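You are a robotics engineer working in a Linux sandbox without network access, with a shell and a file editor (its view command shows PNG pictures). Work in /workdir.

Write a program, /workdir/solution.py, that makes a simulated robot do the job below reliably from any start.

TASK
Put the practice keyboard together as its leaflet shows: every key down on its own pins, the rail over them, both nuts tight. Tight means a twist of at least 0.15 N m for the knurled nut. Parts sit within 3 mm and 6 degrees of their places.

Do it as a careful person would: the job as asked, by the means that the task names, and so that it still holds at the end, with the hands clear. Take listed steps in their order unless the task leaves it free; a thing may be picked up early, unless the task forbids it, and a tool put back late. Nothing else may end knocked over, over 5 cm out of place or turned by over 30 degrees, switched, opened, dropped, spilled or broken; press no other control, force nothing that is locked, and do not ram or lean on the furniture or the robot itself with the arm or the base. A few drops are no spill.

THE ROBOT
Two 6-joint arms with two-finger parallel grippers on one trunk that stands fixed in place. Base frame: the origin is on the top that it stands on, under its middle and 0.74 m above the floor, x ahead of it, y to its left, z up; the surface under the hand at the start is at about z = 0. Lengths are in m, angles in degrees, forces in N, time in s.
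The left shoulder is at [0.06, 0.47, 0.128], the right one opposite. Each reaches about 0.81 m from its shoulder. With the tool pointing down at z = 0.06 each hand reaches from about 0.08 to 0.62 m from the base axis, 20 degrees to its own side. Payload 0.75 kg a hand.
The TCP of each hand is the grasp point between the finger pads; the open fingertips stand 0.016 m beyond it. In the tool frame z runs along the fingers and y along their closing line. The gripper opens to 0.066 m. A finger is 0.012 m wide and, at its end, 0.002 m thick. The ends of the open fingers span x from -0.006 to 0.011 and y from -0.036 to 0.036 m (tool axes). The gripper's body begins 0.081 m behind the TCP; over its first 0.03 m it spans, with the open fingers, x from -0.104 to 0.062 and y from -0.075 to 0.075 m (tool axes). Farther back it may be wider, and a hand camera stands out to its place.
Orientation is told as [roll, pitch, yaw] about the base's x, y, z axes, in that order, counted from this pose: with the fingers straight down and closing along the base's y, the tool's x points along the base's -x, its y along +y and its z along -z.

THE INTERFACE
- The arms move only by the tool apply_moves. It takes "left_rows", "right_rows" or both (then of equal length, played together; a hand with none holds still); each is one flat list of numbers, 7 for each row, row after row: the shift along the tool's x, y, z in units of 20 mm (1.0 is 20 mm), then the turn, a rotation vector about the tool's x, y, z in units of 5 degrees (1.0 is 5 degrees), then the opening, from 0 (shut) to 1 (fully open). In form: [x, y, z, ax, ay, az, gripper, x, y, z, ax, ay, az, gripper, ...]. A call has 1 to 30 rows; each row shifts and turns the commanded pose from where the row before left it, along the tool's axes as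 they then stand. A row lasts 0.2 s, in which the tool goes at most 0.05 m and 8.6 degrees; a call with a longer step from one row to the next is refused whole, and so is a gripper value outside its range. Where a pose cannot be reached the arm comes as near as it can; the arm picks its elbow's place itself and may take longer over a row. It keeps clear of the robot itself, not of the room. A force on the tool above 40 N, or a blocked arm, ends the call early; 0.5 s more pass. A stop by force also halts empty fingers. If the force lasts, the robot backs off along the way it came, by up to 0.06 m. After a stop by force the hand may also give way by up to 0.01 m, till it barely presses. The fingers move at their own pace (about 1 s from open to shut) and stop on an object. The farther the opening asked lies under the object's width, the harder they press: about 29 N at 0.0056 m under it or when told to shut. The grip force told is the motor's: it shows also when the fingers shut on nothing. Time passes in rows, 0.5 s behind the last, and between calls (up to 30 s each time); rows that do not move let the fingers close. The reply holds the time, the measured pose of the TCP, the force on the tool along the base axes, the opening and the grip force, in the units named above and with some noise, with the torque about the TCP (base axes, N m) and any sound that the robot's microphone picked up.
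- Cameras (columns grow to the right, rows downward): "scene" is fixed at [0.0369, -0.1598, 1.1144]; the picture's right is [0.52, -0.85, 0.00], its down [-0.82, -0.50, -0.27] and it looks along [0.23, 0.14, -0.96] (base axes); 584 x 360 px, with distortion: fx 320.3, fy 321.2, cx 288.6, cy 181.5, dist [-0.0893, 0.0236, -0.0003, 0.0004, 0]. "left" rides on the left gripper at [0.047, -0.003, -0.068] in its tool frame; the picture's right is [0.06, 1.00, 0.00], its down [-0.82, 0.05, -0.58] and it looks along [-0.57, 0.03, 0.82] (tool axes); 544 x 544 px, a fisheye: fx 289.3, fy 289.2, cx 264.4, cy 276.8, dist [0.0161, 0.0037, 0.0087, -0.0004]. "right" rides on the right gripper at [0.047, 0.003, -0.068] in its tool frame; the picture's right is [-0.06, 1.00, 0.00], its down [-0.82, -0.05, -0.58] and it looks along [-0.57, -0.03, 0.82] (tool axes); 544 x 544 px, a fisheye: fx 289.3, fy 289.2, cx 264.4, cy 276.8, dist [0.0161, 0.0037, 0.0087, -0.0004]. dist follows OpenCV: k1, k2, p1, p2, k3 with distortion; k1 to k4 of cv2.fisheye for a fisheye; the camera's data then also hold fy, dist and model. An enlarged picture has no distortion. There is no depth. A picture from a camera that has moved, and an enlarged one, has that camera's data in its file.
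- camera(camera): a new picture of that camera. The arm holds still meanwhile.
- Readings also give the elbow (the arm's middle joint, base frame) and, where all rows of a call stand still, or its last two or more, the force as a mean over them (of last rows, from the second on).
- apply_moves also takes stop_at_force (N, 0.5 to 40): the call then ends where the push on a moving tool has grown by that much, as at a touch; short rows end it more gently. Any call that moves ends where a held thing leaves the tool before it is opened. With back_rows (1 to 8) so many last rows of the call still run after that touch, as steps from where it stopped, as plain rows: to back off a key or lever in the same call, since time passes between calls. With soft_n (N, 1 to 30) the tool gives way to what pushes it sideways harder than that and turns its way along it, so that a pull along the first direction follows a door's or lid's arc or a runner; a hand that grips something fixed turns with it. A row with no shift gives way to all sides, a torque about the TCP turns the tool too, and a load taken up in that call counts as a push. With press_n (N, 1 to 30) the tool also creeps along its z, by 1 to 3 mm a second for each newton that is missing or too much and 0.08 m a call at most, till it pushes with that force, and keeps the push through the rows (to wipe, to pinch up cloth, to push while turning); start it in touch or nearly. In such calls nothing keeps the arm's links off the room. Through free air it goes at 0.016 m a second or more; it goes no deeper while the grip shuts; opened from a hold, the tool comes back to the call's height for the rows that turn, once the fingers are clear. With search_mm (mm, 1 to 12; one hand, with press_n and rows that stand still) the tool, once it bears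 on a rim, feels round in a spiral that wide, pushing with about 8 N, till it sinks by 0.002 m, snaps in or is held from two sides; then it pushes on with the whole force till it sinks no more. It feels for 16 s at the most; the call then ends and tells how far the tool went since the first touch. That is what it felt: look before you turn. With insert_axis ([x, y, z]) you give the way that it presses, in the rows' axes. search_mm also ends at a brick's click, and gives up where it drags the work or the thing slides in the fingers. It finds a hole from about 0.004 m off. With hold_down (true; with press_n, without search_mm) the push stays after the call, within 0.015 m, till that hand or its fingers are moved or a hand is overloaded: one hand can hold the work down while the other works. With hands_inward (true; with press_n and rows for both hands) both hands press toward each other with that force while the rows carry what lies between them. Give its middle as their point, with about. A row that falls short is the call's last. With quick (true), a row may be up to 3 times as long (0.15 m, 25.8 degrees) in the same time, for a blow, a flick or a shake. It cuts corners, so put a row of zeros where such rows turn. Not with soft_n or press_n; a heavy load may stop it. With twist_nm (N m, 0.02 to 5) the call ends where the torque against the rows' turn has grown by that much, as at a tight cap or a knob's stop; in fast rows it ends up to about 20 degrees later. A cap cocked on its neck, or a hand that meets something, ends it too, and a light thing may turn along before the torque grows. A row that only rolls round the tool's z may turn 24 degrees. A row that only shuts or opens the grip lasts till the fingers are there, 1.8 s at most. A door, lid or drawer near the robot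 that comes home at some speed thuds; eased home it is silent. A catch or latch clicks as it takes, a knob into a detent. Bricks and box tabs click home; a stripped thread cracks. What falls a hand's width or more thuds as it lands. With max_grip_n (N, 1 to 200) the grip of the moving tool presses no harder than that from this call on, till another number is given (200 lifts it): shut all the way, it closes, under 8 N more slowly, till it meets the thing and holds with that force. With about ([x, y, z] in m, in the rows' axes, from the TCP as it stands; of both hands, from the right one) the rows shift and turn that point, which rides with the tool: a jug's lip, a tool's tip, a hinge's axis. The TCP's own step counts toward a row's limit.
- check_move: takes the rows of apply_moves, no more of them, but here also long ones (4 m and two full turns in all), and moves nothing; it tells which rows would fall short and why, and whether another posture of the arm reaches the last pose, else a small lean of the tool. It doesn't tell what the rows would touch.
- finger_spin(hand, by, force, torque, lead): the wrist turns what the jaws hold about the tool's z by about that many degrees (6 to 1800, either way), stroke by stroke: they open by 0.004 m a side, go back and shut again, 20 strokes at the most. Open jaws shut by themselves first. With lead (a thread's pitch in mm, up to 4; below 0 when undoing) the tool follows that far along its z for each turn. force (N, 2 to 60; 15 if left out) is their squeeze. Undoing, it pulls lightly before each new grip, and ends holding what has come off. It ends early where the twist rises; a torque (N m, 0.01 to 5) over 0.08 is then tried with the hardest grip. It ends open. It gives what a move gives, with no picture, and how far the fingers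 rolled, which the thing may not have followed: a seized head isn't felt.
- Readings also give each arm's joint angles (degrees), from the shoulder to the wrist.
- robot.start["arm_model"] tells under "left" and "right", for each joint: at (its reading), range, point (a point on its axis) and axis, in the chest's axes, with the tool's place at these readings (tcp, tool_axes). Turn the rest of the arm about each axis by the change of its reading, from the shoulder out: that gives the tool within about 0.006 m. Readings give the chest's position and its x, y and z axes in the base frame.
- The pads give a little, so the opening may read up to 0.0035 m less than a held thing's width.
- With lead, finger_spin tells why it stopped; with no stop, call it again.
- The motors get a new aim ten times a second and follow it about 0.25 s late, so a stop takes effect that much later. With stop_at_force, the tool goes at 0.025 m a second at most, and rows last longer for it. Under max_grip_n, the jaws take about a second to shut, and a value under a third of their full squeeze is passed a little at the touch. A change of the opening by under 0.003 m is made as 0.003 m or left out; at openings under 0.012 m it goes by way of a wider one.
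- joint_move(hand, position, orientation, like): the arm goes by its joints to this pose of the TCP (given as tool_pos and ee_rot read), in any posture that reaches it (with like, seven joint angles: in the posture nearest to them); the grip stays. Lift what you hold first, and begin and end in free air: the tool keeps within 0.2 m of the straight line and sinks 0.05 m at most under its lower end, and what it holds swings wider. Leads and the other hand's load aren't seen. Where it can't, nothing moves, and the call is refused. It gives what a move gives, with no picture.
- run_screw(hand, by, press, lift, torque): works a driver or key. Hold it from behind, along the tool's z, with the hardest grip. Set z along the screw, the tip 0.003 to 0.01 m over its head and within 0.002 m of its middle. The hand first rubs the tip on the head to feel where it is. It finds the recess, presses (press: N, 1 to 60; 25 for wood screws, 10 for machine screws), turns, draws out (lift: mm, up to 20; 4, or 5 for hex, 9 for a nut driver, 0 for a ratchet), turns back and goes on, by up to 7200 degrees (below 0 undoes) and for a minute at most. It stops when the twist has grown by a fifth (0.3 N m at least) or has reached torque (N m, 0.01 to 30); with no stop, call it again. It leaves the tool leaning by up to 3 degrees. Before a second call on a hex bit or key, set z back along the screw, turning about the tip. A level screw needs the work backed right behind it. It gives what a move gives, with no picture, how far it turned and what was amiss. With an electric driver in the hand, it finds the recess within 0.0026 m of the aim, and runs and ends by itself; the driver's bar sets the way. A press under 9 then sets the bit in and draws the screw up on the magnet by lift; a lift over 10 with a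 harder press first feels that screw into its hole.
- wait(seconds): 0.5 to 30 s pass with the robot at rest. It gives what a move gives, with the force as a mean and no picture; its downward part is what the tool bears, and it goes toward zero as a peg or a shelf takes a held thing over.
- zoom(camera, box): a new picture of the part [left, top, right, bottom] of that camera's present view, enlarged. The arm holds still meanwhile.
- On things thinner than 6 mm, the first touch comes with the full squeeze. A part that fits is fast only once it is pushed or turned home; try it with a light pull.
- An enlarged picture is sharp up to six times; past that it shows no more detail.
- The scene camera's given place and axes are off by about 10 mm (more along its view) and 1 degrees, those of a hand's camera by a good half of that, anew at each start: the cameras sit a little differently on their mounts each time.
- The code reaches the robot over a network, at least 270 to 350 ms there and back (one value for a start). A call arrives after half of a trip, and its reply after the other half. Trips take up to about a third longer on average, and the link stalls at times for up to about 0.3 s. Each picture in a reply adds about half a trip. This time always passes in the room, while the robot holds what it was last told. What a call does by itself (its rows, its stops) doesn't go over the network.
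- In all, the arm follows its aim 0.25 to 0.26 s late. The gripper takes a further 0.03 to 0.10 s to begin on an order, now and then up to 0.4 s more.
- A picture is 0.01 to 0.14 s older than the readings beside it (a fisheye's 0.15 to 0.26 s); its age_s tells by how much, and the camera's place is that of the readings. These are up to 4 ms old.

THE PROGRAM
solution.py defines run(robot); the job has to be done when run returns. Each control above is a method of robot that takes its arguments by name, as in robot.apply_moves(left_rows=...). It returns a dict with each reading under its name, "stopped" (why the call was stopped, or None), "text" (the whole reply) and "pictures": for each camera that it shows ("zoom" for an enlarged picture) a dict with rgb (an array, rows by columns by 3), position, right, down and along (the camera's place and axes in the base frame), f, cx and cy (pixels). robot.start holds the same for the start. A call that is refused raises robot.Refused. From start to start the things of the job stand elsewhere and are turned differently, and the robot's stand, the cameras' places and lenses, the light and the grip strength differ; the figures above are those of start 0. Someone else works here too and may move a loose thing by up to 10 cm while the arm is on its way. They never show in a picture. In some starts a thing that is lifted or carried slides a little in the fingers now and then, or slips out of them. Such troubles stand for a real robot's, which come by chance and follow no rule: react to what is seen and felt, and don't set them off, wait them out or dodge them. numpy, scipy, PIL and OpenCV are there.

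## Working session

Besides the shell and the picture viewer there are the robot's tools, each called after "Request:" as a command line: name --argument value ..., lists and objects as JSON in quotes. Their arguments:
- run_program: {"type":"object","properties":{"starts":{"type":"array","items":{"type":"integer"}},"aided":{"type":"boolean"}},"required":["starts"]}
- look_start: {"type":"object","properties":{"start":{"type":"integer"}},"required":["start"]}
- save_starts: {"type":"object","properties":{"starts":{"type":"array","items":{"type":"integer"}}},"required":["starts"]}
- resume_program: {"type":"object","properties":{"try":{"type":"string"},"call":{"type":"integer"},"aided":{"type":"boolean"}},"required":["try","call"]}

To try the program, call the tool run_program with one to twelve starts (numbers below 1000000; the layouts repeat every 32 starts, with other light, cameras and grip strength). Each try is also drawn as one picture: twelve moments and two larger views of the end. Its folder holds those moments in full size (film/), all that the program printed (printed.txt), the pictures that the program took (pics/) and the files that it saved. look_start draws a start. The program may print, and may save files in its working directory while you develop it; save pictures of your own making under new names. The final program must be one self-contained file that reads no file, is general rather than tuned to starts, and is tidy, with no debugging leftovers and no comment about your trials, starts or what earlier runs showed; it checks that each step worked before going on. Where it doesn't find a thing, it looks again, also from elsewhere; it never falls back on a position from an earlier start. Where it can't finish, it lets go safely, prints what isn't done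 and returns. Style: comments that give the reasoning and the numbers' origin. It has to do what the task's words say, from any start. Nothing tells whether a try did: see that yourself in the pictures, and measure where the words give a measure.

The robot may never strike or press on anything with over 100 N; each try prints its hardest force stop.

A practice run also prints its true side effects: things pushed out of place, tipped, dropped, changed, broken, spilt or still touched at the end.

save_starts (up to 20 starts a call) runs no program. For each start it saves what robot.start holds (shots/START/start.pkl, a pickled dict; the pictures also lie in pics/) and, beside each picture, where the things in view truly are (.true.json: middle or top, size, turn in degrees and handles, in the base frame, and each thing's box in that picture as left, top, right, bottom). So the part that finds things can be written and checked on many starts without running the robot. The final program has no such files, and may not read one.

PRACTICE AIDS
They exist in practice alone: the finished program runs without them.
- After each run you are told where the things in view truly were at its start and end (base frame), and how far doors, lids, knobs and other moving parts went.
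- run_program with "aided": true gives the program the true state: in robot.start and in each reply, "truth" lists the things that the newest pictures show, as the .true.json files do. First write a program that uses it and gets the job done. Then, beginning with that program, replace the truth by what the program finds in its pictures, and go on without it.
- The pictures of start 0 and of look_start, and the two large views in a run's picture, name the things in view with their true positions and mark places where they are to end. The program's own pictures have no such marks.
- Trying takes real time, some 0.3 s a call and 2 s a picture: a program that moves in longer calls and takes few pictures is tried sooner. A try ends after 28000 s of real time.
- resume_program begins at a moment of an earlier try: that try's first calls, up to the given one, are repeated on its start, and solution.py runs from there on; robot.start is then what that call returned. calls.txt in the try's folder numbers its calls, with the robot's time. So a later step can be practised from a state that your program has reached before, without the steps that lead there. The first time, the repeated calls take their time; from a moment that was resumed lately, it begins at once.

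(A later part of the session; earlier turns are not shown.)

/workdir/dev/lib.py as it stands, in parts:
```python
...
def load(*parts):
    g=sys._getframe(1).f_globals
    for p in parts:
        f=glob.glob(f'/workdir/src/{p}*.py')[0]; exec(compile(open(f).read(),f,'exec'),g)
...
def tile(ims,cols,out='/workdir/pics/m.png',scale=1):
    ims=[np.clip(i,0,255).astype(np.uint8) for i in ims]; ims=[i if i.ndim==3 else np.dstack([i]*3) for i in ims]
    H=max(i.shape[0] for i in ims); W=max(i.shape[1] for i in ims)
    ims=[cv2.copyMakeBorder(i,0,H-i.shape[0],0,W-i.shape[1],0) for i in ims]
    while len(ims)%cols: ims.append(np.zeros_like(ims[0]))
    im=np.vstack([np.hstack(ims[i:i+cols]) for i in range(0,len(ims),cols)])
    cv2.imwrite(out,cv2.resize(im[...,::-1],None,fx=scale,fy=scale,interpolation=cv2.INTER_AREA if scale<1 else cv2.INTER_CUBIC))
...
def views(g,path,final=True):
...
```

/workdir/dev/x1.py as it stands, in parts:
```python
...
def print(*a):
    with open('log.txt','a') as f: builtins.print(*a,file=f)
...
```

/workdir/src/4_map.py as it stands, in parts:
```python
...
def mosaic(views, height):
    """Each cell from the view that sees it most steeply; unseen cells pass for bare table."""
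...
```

```bash
cd /workdir && cat src/6_room.py src/7_plan.py
```

```text
# ---------------------------------------------------------------- where the hands may go

# The hand's outline in the tool's frame, measured in the other hand's pictures: the fingers' cross-sections as
# (z, x from, x to, thickness), then corners of the fingers' rail, the camera, the bracket behind, and the wrist.
FINGER = [(16, -6, 6, 2), (8, -6, 8, 5.5), (0, -8, 10, 9), (-10, -10, 14, 13), (-20, -13, 18, 17), (-30, -17, 21, 20),
          (-40, -22, 24, 22), (-55, -30, 30, 22)]
BODY = np.array([(x, y, z) for xs, half, zs in (((-25, 25), 76, (-75, -103)), ((62,), 22, (-66, -95)),
                                                ((-118, -60), 30, (-94, -140)), ((-40, 40), 40, (-225,)))
                 for x in xs for y in np.linspace(-half, half, 5) for z in zs])
CARD_LEAN, CARD_TOP = 0.3, 340.     # the leaflets lean back by 20 degrees; 0.3 leaves a reserve


def hand_points(opening):
    return np.r_[BODY, [(x, s * (opening / 2 + y), z) for z, *xs, thick in FINGER
                        for x in xs for y in (0, thick) for s in (-1, 1)]]


def reachable(arm, T):
    """Within the joints' ranges, and with the elbow bent enough to leave room for lag and corrections."""
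    q = arm.joints_for(T)
    return q is not None and (q > [-170, -95, 30, -100, 15, -170]).all() and (q < [170, 66, 170, 100, 121, 170]).all()


def card_feet(views):
    """Points along the lower edges of the standing leaflets: the near side of any wide pale area."""
    pale = (1 - materials(mosaic(views, 0))['not pale'] > 0.5).astype(np.uint8)
    pale[:int(380 / CELL)] = 0
    pale[-1] = 1
    outlines = cv2.findContours(cv2.morphologyEx(pale, cv2.MORPH_CLOSE, np.ones((3, 3))), cv2.RETR_EXTERNAL,
                                cv2.CHAIN_APPROX_SIMPLE)[0]
    wide = cv2.morphologyEx(cv2.fillPoly(pale, outlines, 1), cv2.MORPH_OPEN, np.ones((31, 31)))
    feet = GRID[wide.argmax(0), np.arange(wide.shape[1])][wide.any(0)]
    return feet[feet[:, 0] < 620][::3]


def clearance(points, feet):
    """The least distance of these points from the leaflets and from the robot's mast."""
    mast = np.hypot(points[:, 0], points[:, 1]) - np.where(points[:, 2] < 90, 50, 30)
    ahead = feet[:, 0] + CARD_LEAN * points[:, 2:] - points[:, :1]
    cards = np.hypot(np.maximum(ahead, 0), points[:, 1:2] - feet[:, 1])[points[:, 2] < CARD_TOP]
    return min(mast.min(), cards.min(initial=np.inf))


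def bed_viewpoints(arm, bed, feet, count):
    """Joint angles that look at the bed and, taken together, tell the most about the arm's errors."""
    random, poses, jacobians = np.random.default_rng(0), [], []
    for _ in range(3000):
        place = bed[:3, 3] + random.uniform((-220, -450, 190), (120, 450, 380))
        x, y, z = bed[:3, 3] - place
        T = tool_pose(place, np.arctan2(y, x) / RAD, -np.arctan2(np.hypot(x, y), -z) / RAD)
        T = T @ turn('z', random.uniform(-180, 180)) @ turn('y', 10) @ shift(*-MOUNT[arm.side][:3, 3])
        if np.hypot(x, y) < -1.2 * z and reachable(arm, T @ shift(z=15)) and T[2, 3] > 140 \
                and clearance(moved(T, hand_points(WIDE)), feet) > 50:
            q = arm.joints_for(T)
            seen = inv(arm.true_camera(q, arm.errors)) @ bed
            J = np.array([gap(bed, arm.true_camera(q, arm.errors + e) @ seen) for e in np.diag(ERROR_SPREAD)]).T
            # A fit is good to about 0.5 mm and 0.2 degrees from 250 mm away, and worse from farther.
            noise = np.repeat([0.5, 0.2], 3) * (np.linalg.norm([x, y, z]) / 250)**1.5
            jacobians.append(np.c_[J, 50 * np.eye(6)[:, [0, 1, 5]]] / noise[:, None])
            poses.append(q)
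            if len(poses) == 100:
                break
    information, chosen = np.eye(18), []
    for _ in range(min(count, len(poses))):
        best = np.argmax([np.linalg.slogdet(information + J.T @ J)[1] for J in jacobians])
        J = jacobians.pop(best)
        information += J.T @ J
        chosen.append(poses.pop(best))
    return sorted(chosen, key=lambda q: q[5])



# ---------------------------------------------------------------- planning

CARRY = 100.        # height of a carried part's underside: 25 above the studs
LAY_BY = 3.         # the cost of laying a part down on the way; a grasp that leans by 20 degrees costs 1
TIP = 16.           # the fingertips stand this far beyond the TCP


class Part:
    def __init__(self, kind, pose):
        self.kind, self.shape, self.pose = kind, SHAPES[kind], pose
        self.seat = None        # its pose in the bed's frame once it is in place


class Grasp:
    """A way to hold a part. Only a fine one shows the camera enough, and leaves room, to fit the part to the bed."""

    def __init__(self, y, tips, width, yaw, pitch, roll, fine, cost):
        self.pose = tool_pose((0, y, tips), yaw, pitch, roll) @ shift(z=-TIP)
        self.width, self.fine = width, fine
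        self.cost = cost + (pitch / 20)**2 + (roll / 10)**2
        self.outline = hand_points(width + 14)


def grasps(kind):
    """All grasps for a kind of part, from places along it given as (y, height of the fingertips, width, cost)."""
    if kind == 'nut':
        return [Grasp(0, 4, 25, yaw, pitch, 0, pitch == 0, 0) for yaw in range(0, 360, 30) for pitch in (0, -20, 20)]
    if kind == 'rail':
        places = [(0, 3.5, 22, 0)] + [(y, 3.5, 22, abs(y) / 15) for y in (-90, -60, -30, 30, 60, 90)]
    elif kind == 'sharp':
        places = [(-20, 20, 10, 0), (-45, 18, 10, 4), (15, 8, 11.5, 1), (45, 8, 11.5, 2)]
    else:
        # Beside the F and the high C there is no gap for a finger, so they are held higher up.
        width = TAIL_WIDTH[kind]
        places = [(-18, 11 if kind in ('green', 'pink') else 8, width, 0), (-48, 8, width, 2), (20, 8, width, 1),
                  (50, 8, width, 3)]
    return sorted((Grasp(y, tips, width, yaw, pitch, roll, cost == 0 and roll == 0 and abs(pitch) <= 20,
                         cost + 0.3 * (yaw < 0))
                   for y, tips, width, cost in places for yaw in (90, -90)
                   for pitch in (0, -10, 10, -20, 20, -30, 30, -40, 40) for roll in (0, -12, 12, -24, 24)),
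                  key=lambda grasp: grasp.cost)


GRASPS = {kind: grasps(kind) for kind in SHAPES}


def raised(T, height=CARRY + 25):
    """The tool's pose lifted to where it, and what it holds, passes over everything but the leaflets."""
    return shift(z=max(0, height - T[2, 3])) @ T


class Table:
    """What stands where, and which moves that allows."""

    def __init__(self, arms):
        self.arms, self.parts = arms, []
        self.bed, self.feet = None, None

    def scene(self, without=None):
        return [(BED, self.bed)] + [(part.shape, part.pose) for part in self.parts if part is not without]

    def room(self, points, without):
        """How far each point is from the nearest thing."""
        return np.min([shape.distance(moved(inv(T), points)) for shape, T in self.scene(without)], axis=0)

    def effort(self, arm, part, pose, grasp, on_bed=False):
        """The cost of having the hand on a part at that pose: tight room and a stretched arm count. inf: can't."""
        T = pose @ grasp.pose
        stretch = np.linalg.norm(moved(raised(T), [0, 0, -HAND]) - SHOULDER[arm.side])
        if stretch > 600 or not (reachable(arm, T) and reachable(arm, raised(T))):
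            return np.inf
        points = moved(T, grasp.outline)
        room = clearance(points, self.feet) - 10
        if not on_bed:
            room = min(room, self.room(points[points[:, 2] < STUD_TOP + 10], part).min())
        return np.inf if room < 1.5 else max(0, stretch - 570) / 15 + max(0, 7 - room)**2 / 8

    def free_places(self, part):
        """Poses on the table near the middle where a part could lie well clear of everything else."""
        x, y, yaw = np.random.default_rng(0).uniform((60, -330, 0), (520, 330, 360), (6000, 3)).T
        poses = np.array([flat(*place) for place in zip(x, y, yaw)])
        low, high = part.shape.bounds
        spine = np.array([((low[0] + high[0]) / 2, y, 5) for y in np.linspace(low[1], high[1], 12)])
        points = np.array([moved(T, spine) for T in poses])
        room = self.room(points, part).min(1) - (high[0] - low[0]) / 2
        return [(T, max(0, 22 - r) / 6) for T, P, r in zip(poses, points, room)
                if r > 10 and clearance(P, self.feet) > 25]

    def next_move(self, part, seats):
        """Cost, arm, grasp, seat and lay-by for a part's next move.

        It goes to one of the seats, or else to a place on the table from where a better grasp can get it there.
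        """
        def options(pose, seat=None):
            return [(grasp.cost + self.effort(arm, part, pose, grasp, seat is not None), arm, grasp, seat)
                    for arm in self.arms for grasp in GRASPS[part.kind] if grasp.fine or seat is None]

        def ranked(found):
            return sorted((option for option in found if option[0] < np.inf), key=lambda option: option[0])

        def cheapest(choices, pose, limit):
            best = np.inf, None, None, None
            for cost, arm, grasp, seat in choices:
                if cost >= min(limit, best[0]):
                    break
                cost += self.effort(arm, part, pose, grasp)
                if cost < min(limit, best[0]):
                    best = cost, arm, grasp, seat
            return best

        takes = ranked(options(part.pose))[:60]
        puts = ranked(option for seat in seats for option in options(self.bed @ seat, seat))
        best = *cheapest(puts, part.pose, np.inf), None
        if takes and puts and best[0] > LAY_BY:
            # Where one lay-by won't do, any place that a plain grasp reaches is a start.
            plain = [(3 * LAY_BY + puts[0][0], arm, grasp, None) for arm in self.arms for grasp in GRASPS[part.kind][:2]]
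            for pose, cost in self.free_places(part):
                cost += LAY_BY
                cost += min(cheapest(puts, pose, best[0] - cost - takes[0][0])[0],
                            cheapest(plain, pose, best[0] - cost - takes[0][0])[0] + abs(pose[1, 3]) / 100)
                first, arm, grasp, _ = cheapest(takes, pose, best[0] - cost)
                if first + cost < best[0]:
                    best = first + cost, arm, grasp, None, pose
        return best
```

```bash
cd /workdir && cat src/8_job.py dev/x1.py dev/m1.py dev/mk.sh
```

```text
# ---------------------------------------------------------------- handling

class Trouble(Exception):
    """A step didn't work; the part in question has to be looked for and taken up anew."""


def levelled(T, z=0.):
    return flat(*T[:2, 3], yaw_of(T), z)


class Job(Table):

    def travel(self, arm, T, load=np.zeros((0, 3))):
        """Up, across and down to T. Where the straight way passes a leaflet or the mast, it bends round them."""
        def inward(U):
            return shift(np.clip(U[0, 3], 240, 300) - U[0, 3]) @ U

        def room(path):
            return min(clearance(moved(arm.true_tool(q, arm.errors), outline), self.feet) for q in path)

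        outline = np.r_[hand_points(arm.opening), load]
        start, end = raised(arm.tool), raised(T)
        ways = []
        for stops in ([], [inward(end)], [inward(start)], [inward(start), inward(end)]):
            path = [arm.q]
            for U in [start, *stops, end]:
                if arm.joints_for(U) is not None:
                    path += arm.line(path[-1], U)
            ways.append((min(room(path), 30) - 2 * len(stops), path[1:]))
        if not arm.go(T, 20, max(ways, key=lambda way: way[0])[1]):
            raise Trouble('the arm was stopped: ' + arm.reply['stopped'])

    def park(self, arm):
        self.travel(arm, tool_pose((280, 470 * SIGN[arm.side], 200)))

    def sight(self, view, part, spread):
        """Corrects the pose of a lying part from a picture."""
        T, quality, _ = fit(view, part.shape, part.pose, spread * np.array([1, 1, 0.4, 0.1, 0.1, 0.5]),
                            self.scene(part), np.geomspace(1.5 * spread, 1.2, 4))
        print('  sight', view.n, '%.2f' % quality, gap(part.pose, T))  # DBG
        view.log['fits'].append((part.kind, T))  # DBG
        if quality < (0.2 if part.kind == 'nut' else 0.4):
            raise Trouble('not where it was')
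        part.pose = T

    def in_hand(self, view, part, held, pivots=(0,)):
        """The part's pose in the tool's frame. It may have slid along the pads or pivoted between them."""
        spread = (1.5, 1.5, 1.5, 1, 1, 0.1) if part.kind == 'nut' else (1, 3, 2, 3, 0.5, 0.5)
        fits = [fit(view, part.shape, view.tool @ turn('y', pivot) @ held, spread, self.scene(part), (6, 2.5, 1.2))
                for pivot in pivots]
        part.pose, quality, _ = max(fits, key=lambda found: found[1])
        print('  held', view.n, '%.2f' % quality, gap(view.tool @ held, part.pose))  # DBG
        view.log['fits'].append((part.kind, part.pose))  # DBG
        return inv(view.tool) @ part.pose, quality

    def sight_bed(self, view, guess, spread):
        """The pose of the bed with all that is in place on it, as this picture shows it."""
        shape = Shape(BED.parts + [piece for part in self.parts if part.seat is not None
                                   for piece in part.shape.parts_at(part.seat)], step=4)
        T, quality, _ = fit(view, shape, guess, spread * np.array([1, 1, 0.6, 0.12, 0.12, 0.25]),
                            [(part.shape, part.pose) for part in self.parts if part.seat is None], (4, 2, 1.2))
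        print('  bed', view.n, '%.2f' % quality, gap(self.bed, T))  # DBG
        view.log['fits'].append(('bed', T))  # DBG
        return T

    def put_bed(self, T):
        self.bed = levelled(T)
        for part in self.parts:
            if part.seat is not None:
                part.pose = self.bed @ part.seat

    def pick(self, arm, part, grasp):
        """Takes a part up and returns its pose in the tool's frame."""
        arm.opening = WIDE
        self.travel(arm, shift(z=75) @ part.pose @ grasp.pose)
        self.sight(arm.look(), part, 8)
        arm.opening = grasp.width + 14
        arm.go(shift(z=24) @ part.pose @ grasp.pose, 20)
        self.sight(arm.look(), part, 3)
        T = part.pose @ grasp.pose
        arm.settle(shift(z=20) @ T, 3)
        arm.go(T, 7)
        print('  down', gap(part.pose, arm.tool @ inv(grasp.pose)))  # DBG
        held = inv(arm.tool) @ part.pose
        arm.grip(0)
        print('  width', arm.width, grasp.width)  # DBG
        arm.go(shift(z=45) @ arm.tool, 15)
        held, quality = self.in_hand(arm.look(), part, shift(y=inv(grasp.pose)[1, 3] - held[1, 3]) @ held, (0, -10, 10))
        print('  vs grasp', gap(inv(grasp.pose), held))  # DBG
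        return held

    def release(self, arm, grasp, room):
        arm.grip(grasp.width + 2 * room)
        arm.go(shift(z=50) @ arm.tool, 15)

    def lay_down(self, arm, part, grasp, held, pose):
        self.travel(arm, shift(z=20) @ pose @ inv(held), moved(held, part.shape.points[::10]))
        held, quality = self.in_hand(arm.look(), part, held)
        arm.go(pose @ inv(held), 7)
        part.pose = levelled(arm.tool @ held)
        self.release(arm, grasp, 5)

    def fit_on(self, arm, part, grasp, held, seat):
        """Lowers a held part over its pins or studs."""
        def above(height):
            return bed @ shift(z=height) @ aim @ inv(held)

        def look(pivots=(0,)):
            nonlocal held, bed
            view = arm.look()
            held, quality = self.in_hand(view, part, held, pivots)
            bed = self.sight_bed(view, bed, 2.5 if bed is self.bed else 0.8)
            print('  off', gap(bed @ aim, part.pose), arm.reply[arm.side + '_force'])  # DBG
            return gap(bed @ aim, part.pose)

        bed = self.bed
        entry = (PIN_TOP if part.kind in NOTES + ['sharp'] else STUD_TOP) - seat[2, 3]
        aim = seat @ turn('x', 2) if part.kind == 'sharp' else seat @ turn('z', 0.25) if part.kind in NOTES else seat
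        overview = bed @ shift(0, -25, 0) @ inv(bed) @ raised(above(0))
        self.travel(arm, overview if reachable(arm, overview) else raised(above(0)), moved(held, part.shape.points[::10]))
        look((0, -10, 10))
        for attempt in range(5):
            arm.go(above(entry + 7), 15, arm.line(arm.q, raised(above(0))) * (attempt == 0))
            look()
            arm.settle(above(entry + 7))
            print('  settled', gap(bed @ aim, arm.tool @ held))  # DBG
            if part.kind == 'nut':
                arm.go(above(entry - 4), 3)
                look()
                return self.screw(arm, part, grasp)
            arm.go(above(9 if part.kind in ('green', 'pink') else entry - 12), 4)
            off = look((0, -10, 10))
            if off[2] < entry - 7 and abs(off[3]) < 2.5:
                break
            print('  RETRY')  # DBG
            arm.go(shift(z=18) @ arm.tool, 8)
        if part.kind not in ('green', 'pink'):
            arm.go(above(1), 4)
        self.release(arm, grasp, 3)
        view = arm.look()
        part.pose = self.bed @ seat
        self.put_bed(bed := self.sight_bed(view, bed, 1.5))
        T, quality, _ = fit(view, part.shape, bed @ seat, (1.5, 2, 3, 2, 1, 1), self.scene(part), (4, 2, 1.2))
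        view.log['fits'].append((part.kind, T))  # DBG
        print('  SEATED', view.n, '%.2f' % quality, gap(bed @ seat, T))  # DBG
        part.seat = seat

    def screw(self, arm, part, grasp):
        for i, by in enumerate((360, 720, 1800, 1800, 1800, 1800)):
            r = arm.robot.finger_spin(hand=arm.side, by=by, force=15, torque=0.3, lead=1.0)
            arm.note(r)
            v = arm.look()
            print('  spin', by, arm.q, r['text'], [(k['centre'], k['tilt'], k['yaw']) for k in v.log['truth'] or [] if 'nut' in k['name']])
            if r['stopped']:
                break
        arm.command, arm.opening = arm.q, arm.width
        arm.go(shift(z=50) @ arm.tool, 15)
        arm.anchor()
        print('  anchored', arm.command - arm.q)
        arm.look()
        part.seat = inv(self.bed) @ part.pose

    def install(self, kind, seats):
        part = None
        for _ in range(4):
            choices = [part] if part else [part for part in self.parts if part.kind == kind and part.seat is None]
            (_, arm, grasp, seat, lay_by), part = min(((self.next_move(part, seats), part) for part in choices),
                                                      key=lambda move: move[0][0])
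            print(part.kind, arm.side, gs(grasp), 'goal' if lay_by is None else (lay_by[:2, 3], round(yaw_of(lay_by))), 't', arm.reply['t'])  # DBG
            for other in self.arms:
                if other is not arm and abs(other.tool[1, 3]) < 400:
                    self.park(other)
            self.part = part
            held = self.pick(arm, part, grasp)
            if lay_by is None:
                return self.fit_on(arm, part, grasp, held, seat)
            self.lay_down(arm, part, grasp, held, lay_by)


STEPS = ([(note, [shift(PIN_X[note], PIN_Y, KEY_SEAT)]) for note in NOTES]
         + [('sharp', [shift(x, PIN_Y, KEY_SEAT)]) for x in SHARP_X]
         + [('rail', [flat(0, STUD_Y, yaw, POST_TOP) for yaw in (90, -90)])]
         + [('nut', [flat(x, STUD_Y, yaw, POST_TOP + 12) for yaw in range(0, 360, 30)]) for x in (-STUD_X, STUD_X)])
import pickle
np.set_printoptions(precision=2,suppress=True,linewidth=200)
LOG=[]
_view=Arm.view
def _logged(self,picture):
    v=_view(self,picture); LOG.append(dict(tag=TAG[0],side=self.side,q=v.q,pic={k:x for k,x in picture.items() if k!='rgb'},width=self.width,errors=self.errors.copy())); v.n=len(LOG)-1; v.log=LOG[-1]; v.log['fits']=[]; return v
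Arm.view=_logged; TAG=['']
def true_pose(k):
    n=k['name'].split()[0]; c=np.array(k['centre'])*1000; T=flat(c[0],c[1],k['yaw'])
    if n in NOTES: return n,T@shift(PIN_X[n]-HEAD_X[n],6)
    if n=='sharp': return n,T@shift(0,-20)
    if n=='knurled': return 'nut',T
    return ('bed',T) if 'bed' in k['name'] else ('rail',T@turn('z',90))
def park(a): a.go(tool_pose([280,470*SIGN[a.side],230]))
def setup(robot,sides=('left','right')):
    A={s:Arm(robot,s) for s in SIGN}
    for a in A.values(): park(a)
    V=[]; TAG[0]='survey'
    for s in sides:
        a=A[s]
        for i,y in enumerate((560,330,100)):
            for x,pitch in ((280,10),(390,-15))[::1-2*(i%2)]:
                a.go(tool_pose([x,SIGN[s]*y,230],0,pitch)); V.append((a,a.look(),LOG[-1]['pic']))
        park(a)
    feet=card_feet([v for _,v,_ in V]); print('feet',feet[::12].tolist())
    c=max((c for _,v,_ in V for c in spot(materials(mosaic([v],15)),PATTERNS['bed'],3)[:1])); bed=flat(*c[1:]); print(c)
    S=[]; C=[]; TAG[0]='cal'
    for s in sides[::-1]:
        a=A[s]; n=0
        for q in bed_viewpoints(a,bed,feet,9):
            if not a.go(a.true_tool(q,a.errors)): print('stopped',a.reply['stopped'])
            v=a.look(); g=bed; C.append(v)
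            if n<3:
                c=spot(materials(mosaic([v],15)),PATTERNS['bed'],3)
                if c and c[0][0]>0.25: g=flat(*c[0][1:])
            U,q,H=fit(v,BED,g,(20,20,20,5,5,5),reaches=(20,10,5,2.5,1.2))
            if q>0.35: S.append((v,inv(v.pose)@U,H)); bed=calibrate(S,bed); n+=1
        park(a)
    for rep in range(2):
        S=[]
        for v in C:
            v.pose,v.tool=v.arm.true_camera(v.q,v.arm.errors),v.arm.true_tool(v.q,v.arm.errors)
            U,v.quality,H=fit(v,BED,bed,(4,4,4,1,1,1),reaches=(4,2,1.2))
            if v.quality>0.35: S.append((v,inv(v.pose)@U,H))
        bed=calibrate(S,bed)
    print('cal',len(S),np.std([gap(bed,v.arm.true_camera(v.q,v.arm.errors)@seen) for v,seen,H in S],0))
    print('bed',bed[:2,3],yaw_of(bed),[a.errors for a in A.values()])
    return A,bed,feet
def gs(g):
    R=Rotation.from_matrix((g.pose@turn('y',180))[:3,:3]).as_euler('ZYX',degrees=True); return '%d/%d/%d/%d'%(moved(g.pose,[0,0,16])[1].round(),*R.round())
def truth_job(robot):
    A,bed,feet=setup(robot)
    job=Job(list(A.values())); job.bed,job.feet=bed,feet
    L=[true_pose(k) for k in LAYOUT(robot)]
    off=bed@inv(dict(L)['bed'])
    job.parts=[Part(n,shift(*(bed[:3,3]-dict(L)['bed'][:3,3]))@T) for n,T in L if n!='bed']
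    return job
def LAYOUT(robot):
    out=list(robot.start['truth'])
    for l in LOG:
        for k in l['truth']:
            if not any(o['name']==k['name'] and np.linalg.norm(np.array(o['centre'])-k['centre'])<0.003 for o in out) and 'knurled' in k['name']: out.append(k)
    return out
import builtins,traceback
def print(*a):
    with open('log.txt','a') as f: builtins.print(*a,file=f)
def run(robot):
    try: main(robot)
    except Exception: builtins.print(traceback.format_exc()[-700:])
    finally: pickle.dump(LOG,open('log.pkl','wb'))
def _look(self):
    r=self.robot.camera(camera=self.side); v=self.view(r['pictures'][self.side]); v.log['truth']=r.get('truth'); return v
Arm.look=_look
def main(robot):
    job=truth_job(robot); print([p.kind for p in job.parts])
    odd=int(round(robot.start['truth'][0]['centre'][0]*1000)) in KEYS_AT
    for kind,seats in ([STEPS[i] for i in (0,1,2,3,8,9)] if odd else STEPS[13:]):
        TAG[0]=kind
        for rep in range(2):
            try: job.install(kind,seats); break
            except Trouble as e:
                print('TROUBLE',e); a=min(job.arms,key=lambda a:np.linalg.norm(a.tool[:2,3]-job.part.pose[:2,3]))
                a.opening=WIDE; a.go(raised(a.tool)); v=a.look()
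                c=[true_pose(k)[1] for k in v.log['truth'] if k['name'].split()[0]==kind or kind in k['name']]
                job.part.pose=min(c,key=lambda T:np.linalg.norm(T[:2,3]-job.part.pose[:2,3]))
    for a in job.arms: job.park(a)
#!/bin/bash
# usage: dev/mk.sh part-files... < extra
cd /workdir
( for f in "$@"; do cat src/$f*.py; done; cat ) > solution.py
```

```bash
cd /workdir && cat dev/lib.py dev/show.py dev/q2.py dev/lay.py dev/q1.py; ls runs; ls runs/014_start0 | head; ls runs/014_start0/film
```

```text
import glob,pickle,numpy as np,cv2,sys,json,time
def load(*parts):
    g=sys._getframe(1).f_globals
    for p in parts:
        f=glob.glob(f'/workdir/src/{p}*.py')[0]; exec(compile(open(f).read(),f,'exec'),g)
np.set_printoptions(precision=2,suppress=True,linewidth=200)
def tile(ims,cols,out='/workdir/pics/m.png',scale=1):
    ims=[np.clip(i,0,255).astype(np.uint8) for i in ims]; ims=[i if i.ndim==3 else np.dstack([i]*3) for i in ims]
    H=max(i.shape[0] for i in ims); W=max(i.shape[1] for i in ims)
    ims=[cv2.copyMakeBorder(i,0,H-i.shape[0],0,W-i.shape[1],0) for i in ims]
    while len(ims)%cols: ims.append(np.zeros_like(ims[0]))
    im=np.vstack([np.hstack(ims[i:i+cols]) for i in range(0,len(ims),cols)])
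    cv2.imwrite(out,cv2.resize(im[...,::-1],None,fx=scale,fy=scale,interpolation=cv2.INTER_AREA if scale<1 else cv2.INTER_CUBIC))
class Fake:
    def __init__(s,n): s.start=pickle.load(open(f'/workdir/shots/{n%32}/start.pkl','rb'))
def overlay(g,view,shape,T,others=(),scale=1.5,reach=1.2):
    im=cv2.resize(view.rgb,None,fx=scale,fy=scale,interpolation=cv2.INTER_CUBIC).clip(0,255).astype(np.uint8)
    e=g['find_edges'](view,shape,T,list(others),reach)
    if e is None: return im
    P,u,n,sc,off,score=e; w=(score*np.exp(-0.5*(off/np.hypot(0.24*sc,0.6)[:,None])**2)).sum(1)
    for p,k in zip(u,w): cv2.circle(im,tuple(map(int,(p+0.5)*scale)),1,(0,255,255) if k>0.3 else (255,0,255),-1)
    return im
def views(g,path,final=True):
    st=int(path.split('start')[1].split('/')[0]); log=pickle.load(open(path+'/log.pkl','rb')); out=[]
    A={s:g['Arm'](Fake(st),s) for s in ('left','right')}
    log=[l for l in log if 'pic' in l]
    files=[f for f in sorted(glob.glob(path+'/pics/*.png'),key=lambda f:int(f.split('/')[-1].split('_')[0])) if '/000_' not in f and 'scene' not in f]
    for l,f in zip(log,files):
        if 'rgb' not in l['pic']: l['pic']['rgb']=cv2.imread(f)[...,::-1]
    for s,a in A.items():
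        L=[l for l in log if l['side']==s]
        if L: a.errors=L[-1]['errors']
    for l in log:
        a=A[l['side']]; e=a.errors if final else l['errors']
        v=g['View'](l['pic'],a.true_camera(l['q'],e),a.true_tool(l['q'],e),l['width']); v.arm=a; v.q=l['q']; v.tag=l['tag']; v.n=len(out); v.log=l; out.append(v)
    return A,out
def refine(g,make,p0,step,cases,spread=(2,3,3,2,1,1),rounds=3):
    """joint fit of shape parameters and poses; cases = [[view,T,others]]"""
    p=np.array(p0,float); fit,fe,moved,nudge=g['fit'],g['find_edges'],g['moved'],g['nudge']
    for r in range(rounds):
        sh=make(p); Hs=np.diag(1/np.square(np.array(step,float)*6)); b=np.zeros(len(p)); Q=[]
        alt=[make(p+d) for d in np.eye(len(p))*1e-3]
        for c in cases:
            v,T,oth=c; T,q,_=fit(v,sh,T,spread,oth,(3,1.5,1.2)); c[1]=T; Q.append(q)
            e=fe(v,sh,T,oth,2.5 if r==0 else 1.5)
            if e is None: continue
            P,u,n,sc,off,score=e
            idx=[np.flatnonzero((sh.points==x).all(1))[0] for x in P]
            ac=lambda U,X:((v.project(moved(U,X))-u)*n).sum(1)
            J=np.stack([ac(T@nudge(d),P)/0.02 for d in 0.02*np.eye(6)],1)
            K=np.stack([ac(T,a.points[idx])/1e-3 if len(a.points)==len(sh.points) else 0*sc for a in alt],1)
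            sg=np.hypot((1.5 if r==0 else 0.7 if r<rounds-1 else 0.4)*sc,0.6); vote=score*np.exp(-0.5*(off/sg[:,None])**2); f=vote.sum(1); w=f/(f+.15)/np.hypot(0.25*sc,0.6)**2/6; m=(vote*off).sum(1)/(f+1e-9)
            A=J.T@(J*w[:,None])+np.diag(1/np.square(np.array(spread,float))); B=J.T@(K*w[:,None])
            Hs+=K.T@(K*w[:,None])-B.T@np.linalg.solve(A,B); b+=K.T@(w*m)-B.T@np.linalg.solve(A,J.T@(w*m))
        p+=np.linalg.solve(Hs,b); print('q %.2f'%np.mean(Q),p)
    print('sd',np.sqrt(np.diag(np.linalg.inv(Hs)))); return p
import sys; sys.path.insert(0,'dev')
from lib import *
load(1,2,3,4,5,6,7)
run=glob.glob(f'runs/{sys.argv[1]}')[0]; cols=int(sys.argv[2]); sc=float(sys.argv[3])
A,V=views(globals(),run,final=False); ims=[]
for n in map(int,sys.argv[4:]):
    v=V[n]; im=cv2.resize(v.rgb,None,fx=sc,fy=sc,interpolation=cv2.INTER_CUBIC).clip(0,255).astype(np.uint8)
    F=[(BED if k=='bed' else SHAPES[k],T) for k,T in v.log['fits']]
    for i,(sh,T) in enumerate(F):
        e=find_edges(v,sh,T,[f for f in F if f[0] is not sh],1.2)
        if e is None: continue
        P,u,nn,s,off,score=e; w=(score*np.exp(-0.5*(off/np.hypot(0.24*s,0.6)[:,None])**2)).sum(1)
        for p,k in zip(u,w): cv2.circle(im,tuple(map(int,(p+0.5)*sc)),1,(0,255,255) if k>0.3 else (255,0,255),-1)
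    cv2.putText(im,f'{n} {v.tag} {v.arm.side}',(3,16),0,0.6,(255,255,0),2); ims.append(im)
tile(ims,cols)
import sys; sys.path.insert(0,'dev')
from lib import *
load(1,2,3,4,5,6,7)
run=glob.glob(f'runs/{sys.argv[1]}')[0]
A,V=views(globals(),run,final=False)
for v in V[30:]:
    o=''
    for k,T in v.log['fits']:
        if k=='bed': continue
        b=SHAPES[k].box; c=moved(T,(b[...,0].min(0)+b[...,1].max(0))/2)
        C=[t for t in v.log['truth'] or [] if t['name'].startswith(k)]
        if not C: continue
        t=min(C,key=lambda t:np.linalg.norm(np.array(t['centre'])*1000-c))
        o+=f"{v.n} {v.arm.side[0]} {k} z={c[2]:.0f} err={(c-np.array(t['centre'])*1000).round(1)} tilt {np.degrees(np.arccos(T[2,2])):.1f}/{t['tilt']}"
    if o and (v.n<36 or 60<v.n<97 or 128<v.n<146): print(o)
import json,glob,numpy as np,cv2,pickle
def layout(s):
    out=[]
    for f in sorted(glob.glob(f'/workdir/shots/{s}/pics/*.true.json')):
        for k in json.load(open(f))['things']:
            if not any(o['name']==k['name'] and np.linalg.norm(np.array(o['centre'])-k['centre'])<0.003 for o in out): out.append(k)
    return out
if __name__=='__main__':
  col={'red':(0,0,255),'orange':(0,140,255),'yellow':(0,220,220),'green':(0,200,0),'teal':(180,180,0),'blue':(255,80,0),'purple':(200,0,150),'pink':(200,150,255)}
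  for page in range(2):
    tiles=[]
    for s in range(page*16,page*16+16):
        sc=0.36; im=np.full((int(720*sc),int(1350*sc),3),255,np.uint8)
        px=lambda p:(int((600-p[1])*sc),int((700-p[0])*sc))
        for y in (470,-470): cv2.circle(im,px((60,y)),int(575*sc),(200,200,200)); cv2.circle(im,px((60,y)),int(100*sc),(100,100,100))
        cv2.circle(im,px((0,0)),int(50*sc),(100,100,100))
        for k in layout(s):
            c=np.array(k['centre'][:2])*1000; w,l=np.array(k['size'][:2])*500; a=np.radians(k['yaw']); R=np.array([[np.cos(a),-np.sin(a)],[np.sin(a),np.cos(a)]])
            P=np.array([[-w,-l],[w,-l],[w,l],[-w,l]])@R.T+c
            cv2.polylines(im,[np.array([px(p) for p in P])],True,col.get(k['name'].split()[0],(0,0,0)),1)
            if 'key' in k['name'] and 'rail' not in k['name']: cv2.circle(im,px(c+R@[0,-l*0.85]),3,col.get(k['name'].split()[0],(0,0,0)),-1)
        cv2.putText(im,str(s),(3,14),0,0.5,(0,0,0)); im[-1]=0; im[:,-1]=0; tiles.append(im)
    cv2.imwrite(f'pics/lay{page}.png',np.vstack([np.hstack(tiles[i:i+4]) for i in range(0,16,4)]))
  print(set(k['name'] for s in range(32) for k in layout(s)))
import sys; sys.path.insert(0,'dev')
from lib import *
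from lay import layout
load(1,2,3,4,5,6,7)
def true_pose(k):
    n=k['name'].split()[0]; c=np.array(k['centre'])*1000; T=flat(c[0],c[1],k['yaw'])
    if n in NOTES: return n,T@shift(PIN_X[n]-HEAD_X[n],6)
    if n=='sharp': return n,T@shift(0,-20)
    if n=='knurled': return 'nut',T
    return ('bed',T) if 'bed' in k['name'] else ('rail',T@turn('z',90))
def gs(g):
    R=Rotation.from_matrix((g.pose@turn('y',180))[:3,:3]).as_euler('ZYX',degrees=True); return '%d/%d/%d/%d'%(moved(g.pose,[0,0,16])[1].round(),*R.round())
for s in map(int,sys.argv[1:]):
    t=Table([Arm(Fake(s),x) for x in SIGN])
    for k in layout(s):
        n,T=true_pose(k)
        if n=='bed': t.bed=T
        else: t.parts.append(Part(n,T))
    t.feet=np.array([(max(490,t.bed[0,3]+150),y) for y in np.arange(-190,200,6)+t.bed[1,3]])
    goals=[(n,shift(PIN_X[n],PIN_Y,KEY_SEAT)) for n in NOTES]+[('sharp',shift(x,PIN_Y,KEY_SEAT)) for x in SHARP_X]+[('rail',flat(0,STUD_Y,90,POST_TOP))]
    out=[]; t0=time.time()
    for kind,seat in goals:
        goal=t.bed@seat
        p=min((p for p in t.parts if p.kind==kind and p.seat is None),key=lambda p:np.linalg.norm(p.pose[:2,3]-goal[:2,3]))
        o=kind[:3]+':'
        for i in range(5):
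            m=t.next_move(p,goal)
            if m is None: o+='FAIL'; break
            arm,g,p.pose=m; o+=arm.side[0].upper()+(gs(g) if g.cost>0 else '')
            if p.pose is goal: break
            o+='>(%d,%d,%d)'%(*p.pose[:2,3],yaw_of(p.pose))
        p.seat=seat; p.pose=goal; out.append(o)
    print(s,'%.0fs'%(time.time()-t0),' '.join(out))
003_start2
004_start0
005_start0
006_start0
007_start0
008_start3
009_start11
009_start15
009_start2
009_start28
009_start29
009_start6
010_start0
010_start11
011_start0
011_start11
012_start3
013_start0
013_start2
014_start0
014_start1
014_start12
014_start3
014_start5
014_start6
014_start7
014_start9
calls.txt
film
film.png
log.pkl
log.txt
pics
printed.txt
solution.py
00_0s.png
01_25s.png
02_45s.png
03_79s.png
04_113s.png
05_142s.png
06_193s.png
07_233s.png
08_297s.png
09_368s.png
10_440s.png
11_535s.png
```

View /workdir/start0/pics/000_scene.png

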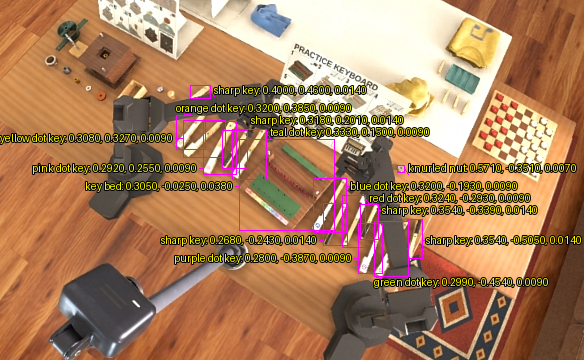

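```bash
cd /workdir && cat > dev/d1.py <<'E'
import sys; sys.path.insert(0,'dev')
from lib import *
load(1,2,3,4,5,6,7)
ims=[]
for r in sys.argv[1:]:
    A,V=views(globals(),'runs/'+r)
    m=mosaic(V[:12],15)
    ims.append((m*[150,100,58])[::-1,::-1][30:])
tile(ims,1,scale=1.5)
E
python3 dev/d1.py 014_start0 014_start6 014_start7
```

```text
(no output)
```

View /workdir/pics/m.png

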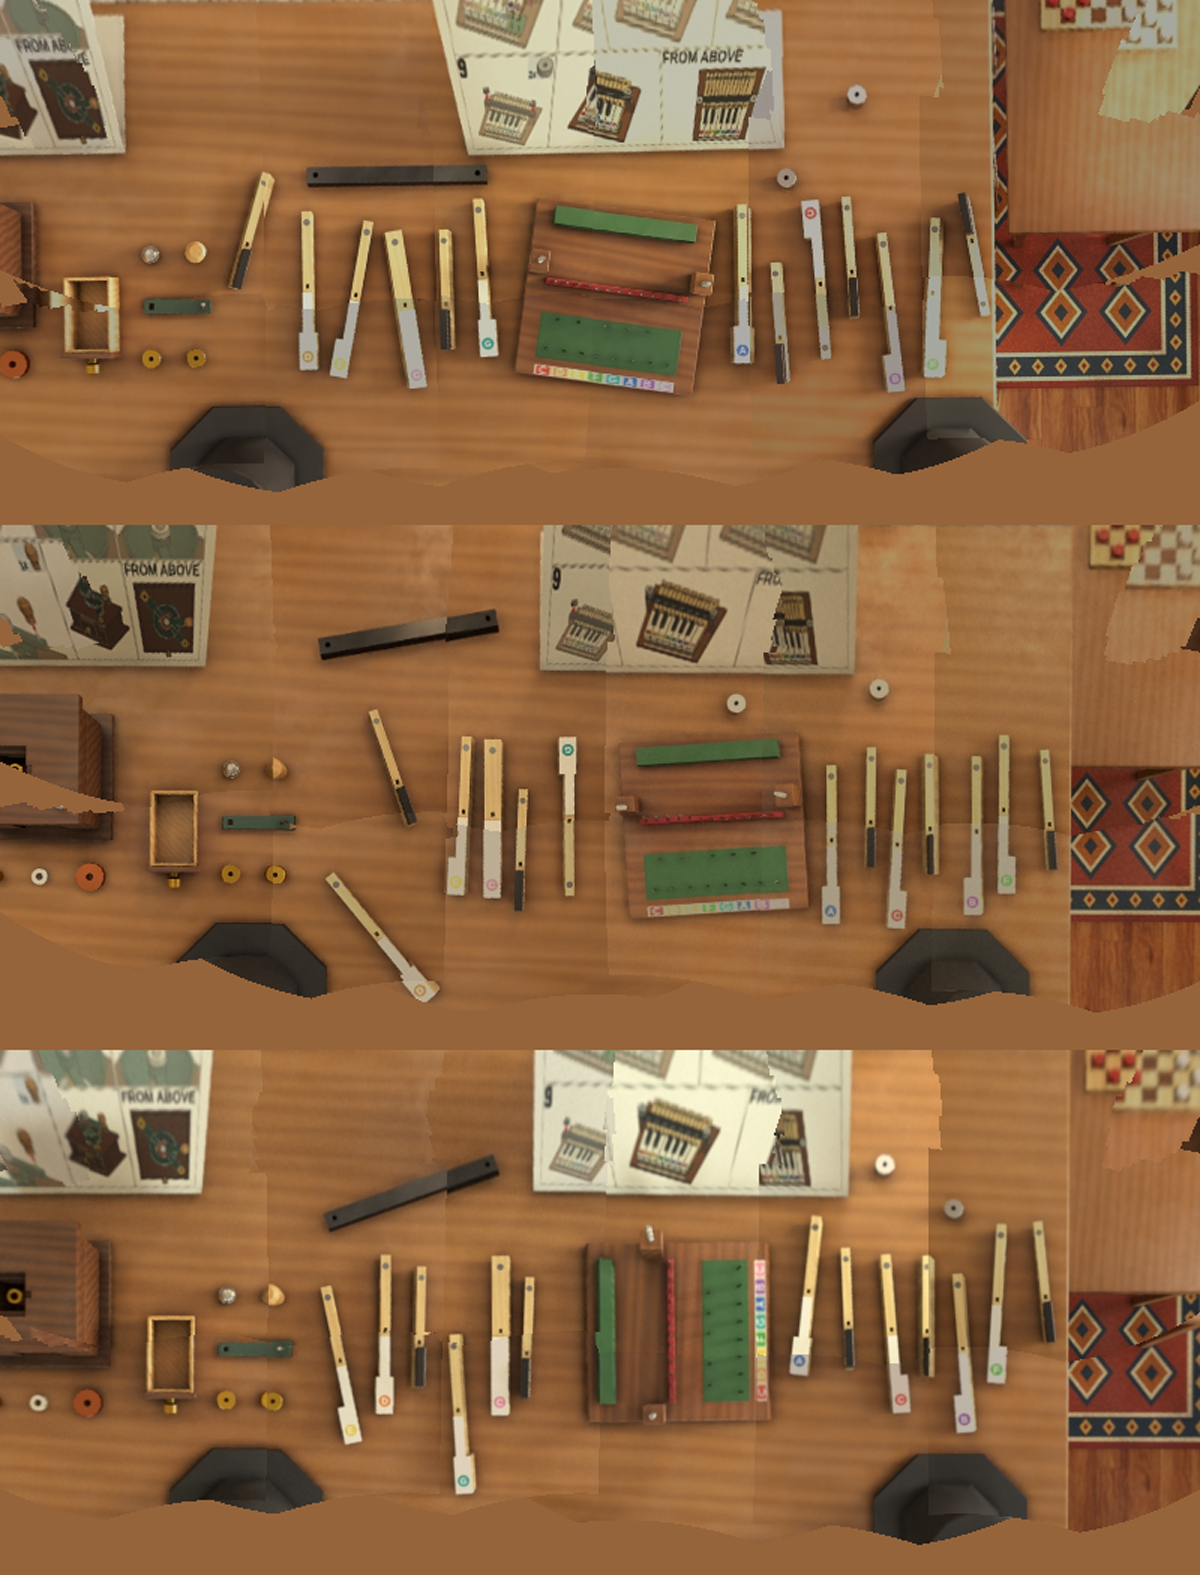

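```bash
cd /workdir && for s in 6 7 9 12; do echo == $s; grep -v "^feet" runs/014_start$s/log.txt | cut -c1-160 | head -24; done; python3 -c "
import pickle;d=pickle.load(open('shots/0/start.pkl','rb'));print(d.keys())"
```

```text
== 6
(np.float64(0.4927678139693844), np.float64(303.21205379808885), np.float64(-129.98819423742523), np.float64(279.0))
cal 18 [0.34 0.23 0.32 0.1  0.16 0.11]
bed [ 299.15 -151.42] -86.23740307403128 [array([ 1.18, -0.25,  0.32, -5.29, -1.47, -2.07, -3.89,  1.7 ,  3.36, -0.53, -0.18, -0.21,  0.01,  1.5 ,  0.83]), arra
['red', 'sharp', 'orange', 'sharp', 'yellow', 'green', 'sharp', 'teal', 'sharp', 'blue', 'sharp', 'purple', 'pink', 'rail', 'nut']
rail left 0/90/0/0 (array([117.33, -39.21]), -20) t 188.8
  sight 30 0.73 [ 4.02 -3.68  1.03  0.11  0.01 -0.3 ]
  sight 31 0.75 [ 0.12  0.72 -0.58  0.01 -0.    0.01]
  down [-0.54 -1.66  1.94 -0.35  0.16 -0.42]
  width 20.8 22
  held 32 0.88 [-0.11  0.16  0.55 -0.06 -0.01 -0.18]
  vs grasp [-0.11  1.83 -1.39  0.29 -0.16  0.23]
  held 33 0.84 [ 0.02 -0.19 -2.2  -0.61 -0.02 -0.3 ]
rail right 0/90/0/0 goal t 127.3
  sight 34 0.33 [-0.68 -6.97  5.01 -0.2   0.01 -0.15]
TROUBLE not where it was
rail right 0/90/0/0 goal t 241.9
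  sight 36 0.31 [-1.2  -5.08  1.52 -0.18 -0.02 -0.57]
TROUBLE not where it was
nut right 0/-150/0/0 goal t 247.6
  sight 38 0.90 [ 1.02 -0.26 -2.81  0.09 -0.01  0.01]
  sight 39 0.00 [-0.09  0.33 -0.01 -0.   -0.    0.  ]
TROUBLE not where it was
nut right 0/-120/0/0 goal t 261.7
  sight 41 0.78 [ 3.88 -3.83 -0.96  0.16 -0.03  0.01]
== 7
(np.float64(0.43079635472632805), np.float64(354.0), np.float64(-100.0), np.float64(0.0))
cal 18 [0.32 0.27 0.36 0.18 0.21 0.13]
bed [ 323.9  -105.08] 0.9542493066515678 [array([-0.97, -0.01, -0.21,  1.62, -0.15, -3.21, -1.31,  2.06, -0.18, -0.53, -0.28, -0.39, -0.03,  1.49, -0.83]), arra
['red', 'sharp', 'orange', 'sharp', 'yellow', 'green', 'sharp', 'teal', 'sharp', 'blue', 'sharp', 'purple', 'pink', 'rail', 'nut']
rail left 0/90/0/0 (array([143.44, -20.02]), -3) t 191.6
  sight 30 0.59 [-1.79  5.77 -5.02  0.14 -0.02 -0.4 ]
  sight 31 0.61 [0.27 1.77 0.68 0.07 0.   0.03]
  down [-0.49  0.79  2.01  0.35  0.09  0.27]
  width 21.0 22
  held 32 0.69 [-0.31  2.43  1.37 -0.6  -0.01  0.25]
  vs grasp [-0.3   1.64 -0.66 -0.96 -0.1  -0.02]
  held 33 0.88 [ 0.34 -1.82  0.45  0.54 -0.02 -0.14]
rail right 0/90/0/0 goal t 128.4
  sight 34 0.54 [-0.21 -2.23 -6.65  0.18  0.03 -0.06]
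  sight 35 0.64 [ 0.03  0.03  2.04  0.01 -0.01  0.02]
  down [ 1.36 -0.3  -0.27 -0.18 -0.35  0.32]
  width 21.0 22
  held 36 0.88 [ 0.05 -0.35  2.11 -0.19 -0.02  0.13]
  vs grasp [ 0.06 -0.05  2.39 -0.01  0.33 -0.19]
  held 37 0.88 [ 0.13  3.43 -0.87 -0.41  0.03  0.07]
  bed 37 0.49 [ 0.6  -0.13  0.35  0.01 -0.09 -0.07]
  off [-25.37   3.43  61.75  -0.65   0.06  -0.  ] [-3.7, -5.0, -1.4]
  held 38 0.89 [ 0.08  1.67 -0.37 -0.09  0.01  0.  ]
  bed 38 0.44 [ 0.53 -0.25  0.6  -0.04 -0.09 -0.03]
== 9
(np.float64(0.5649318504695431), np.float64(315.91229022429275), np.float64(-71.34950119954844), np.float64(267.0))
cal 18 [0.38 0.13 0.31 0.16 0.11 0.09]
bed [312.93 -33.26] -89.50568403238536 [array([ 0.71,  0.23,  0.15,  0.14,  0.31,  1.98,  3.68, -4.08, -0.76, -0.21,  0.1 ,  0.15,  0.01,  0.15,  0.35]), array(
['red', 'sharp', 'orange', 'sharp', 'yellow', 'green', 'sharp', 'teal', 'sharp', 'blue', 'sharp', 'purple', 'pink', 'rail', 'nut']
rail left 0/90/-10/-12 (array([ 116.64, -102.12]), -162) t 186.3
  sight 30 0.65 [-3.67  2.84 -1.03 -0.03 -0.01  0.73]
  sight 31 0.62 [ 0.17  0.7  -0.33 -0.05  0.01  0.01]
  down [-0.72 -1.03  1.77 -0.36  0.15  0.28]
  width 22.4 22
  held 32 0.66 [-0.67  0.37 -1.1   0.72 -0.37 -1.08]
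  vs grasp [-0.25  1.43 -2.92  1.08 -0.52 -1.36]
  held 33 0.21 [-0.05 -0.21  0.23  0.12  0.04 -0.1 ]
rail right 0/90/0/0 goal t 121.0
  sight 34 0.84 [-0.72 -2.34 -1.54  0.2  -0.01  0.03]
  sight 35 0.00 [ 0.23 -0.52 -0.13 -0.01  0.   -0.11]
TROUBLE not where it was
rail right 0/90/0/0 goal t 246.7
  sight 37 0.89 [-5.91 -0.57 -2.04  0.24 -0.02  0.36]
  sight 38 0.53 [-0.05  0.    0.66  0.03 -0.01  0.04]
  down [-0.91  0.72  0.4   0.12  0.34 -0.19]
  width 20.9 22
  held 39 0.44 [ 0.19 -3.66  0.02 -1.18  0.03 -0.2 ]
  vs grasp [ 0.21 -4.38 -0.37 -1.3  -0.31 -0.01]
  held 40 0.85 [0.07 2.76 0.4  0.89 0.   0.16]
== 12
(np.float64(0.6311866411696462), np.float64(327.6494013035695), np.float64(-121.3101783508702), np.float64(276.0))
cal 18 [0.32 0.19 0.45 0.21 0.23 0.09]
bed [ 317.5  -121.34] -82.67732559207509 [array([-0.  , -0.12, -0.07, -1.4 , -0.42,  1.16,  4.75,  2.42,  5.49, -0.46, -0.47, -0.32, -0.01,  1.71, -0.34]), arra
['red', 'sharp', 'orange', 'sharp', 'yellow', 'green', 'sharp', 'teal', 'sharp', 'blue', 'sharp', 'purple', 'pink', 'rail', 'nut']
rail left 0/90/0/0 (array([139.63,  57.01]), -15) t 183.9
  sight 30 0.63 [ 1.78 -1.56  1.33  0.11  0.01  0.4 ]
  sight 31 0.67 [ 0.03  0.87 -0.86 -0.04 -0.    0.03]
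  down [ 1.35 -0.36  3.83 -0.18 -0.37 -0.07]
  width 20.7 22
  held 32 0.88 [-0.57  1.18 -0.22 -0.14 -0.03  0.01]
  vs grasp [-0.58  1.55 -4.04  0.04  0.34  0.07]
  held 33 0.88 [-0.02  0.52 -0.02 -0.12 -0.   -0.01]
rail right 0/90/0/0 goal t 123.6
  sight 34 0.51 [-1.19 -4.93 -2.3  -0.19  0.02 -0.09]
  sight 35 0.52 [ 0.09  0.65 -0.68 -0.05  0.   -0.01]
  down [ 1.4   0.36  1.56  0.27 -0.34  0.13]
  width 20.7 22
  held 36 0.89 [-0.58  3.42 -0.38  0.57 -0.01 -0.  ]
  vs grasp [-0.57  3.05 -1.94  0.3   0.33 -0.14]
  held 37 0.85 [ 0.08  0.39 -0.35  0.08  0.    0.01]
  bed 37 0.74 [-0.58 -0.36  0.3   0.14 -0.18 -0.03]
  off [-23.61  -1.74  53.02  -0.12   0.21  -0.52] [5.7, 7.0, -0.4]
  held 38 0.86 [ 0.01  0.77  0.01 -0.21 -0.01 -0.04]
  bed 38 0.77 [-0.68 -0.29  0.16  0.1  -0.2  -0.16]
dict_keys(['stopped', 'text', 't', 'left_tool_pos', 'left_ee_rot', 'left_force', 'left_ft_torque', 'left_opening', 'left_grasp_force', 'left_joint angles', 'left_elbow', 'right_tool_pos', 'right_ee_rot', 'right_force', 'right_ft_torque', 'right_opening', 'right_grasp_force', 'right_joint angles', 'right_elbow', 'chest position', 'chest axes', 'pictures', 'arm_model'])
```

```bash
cd /workdir && python3 dev/show.py 014_start6 3 1.0 30 31 32 33 34 36
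```

```text
(no output)
```

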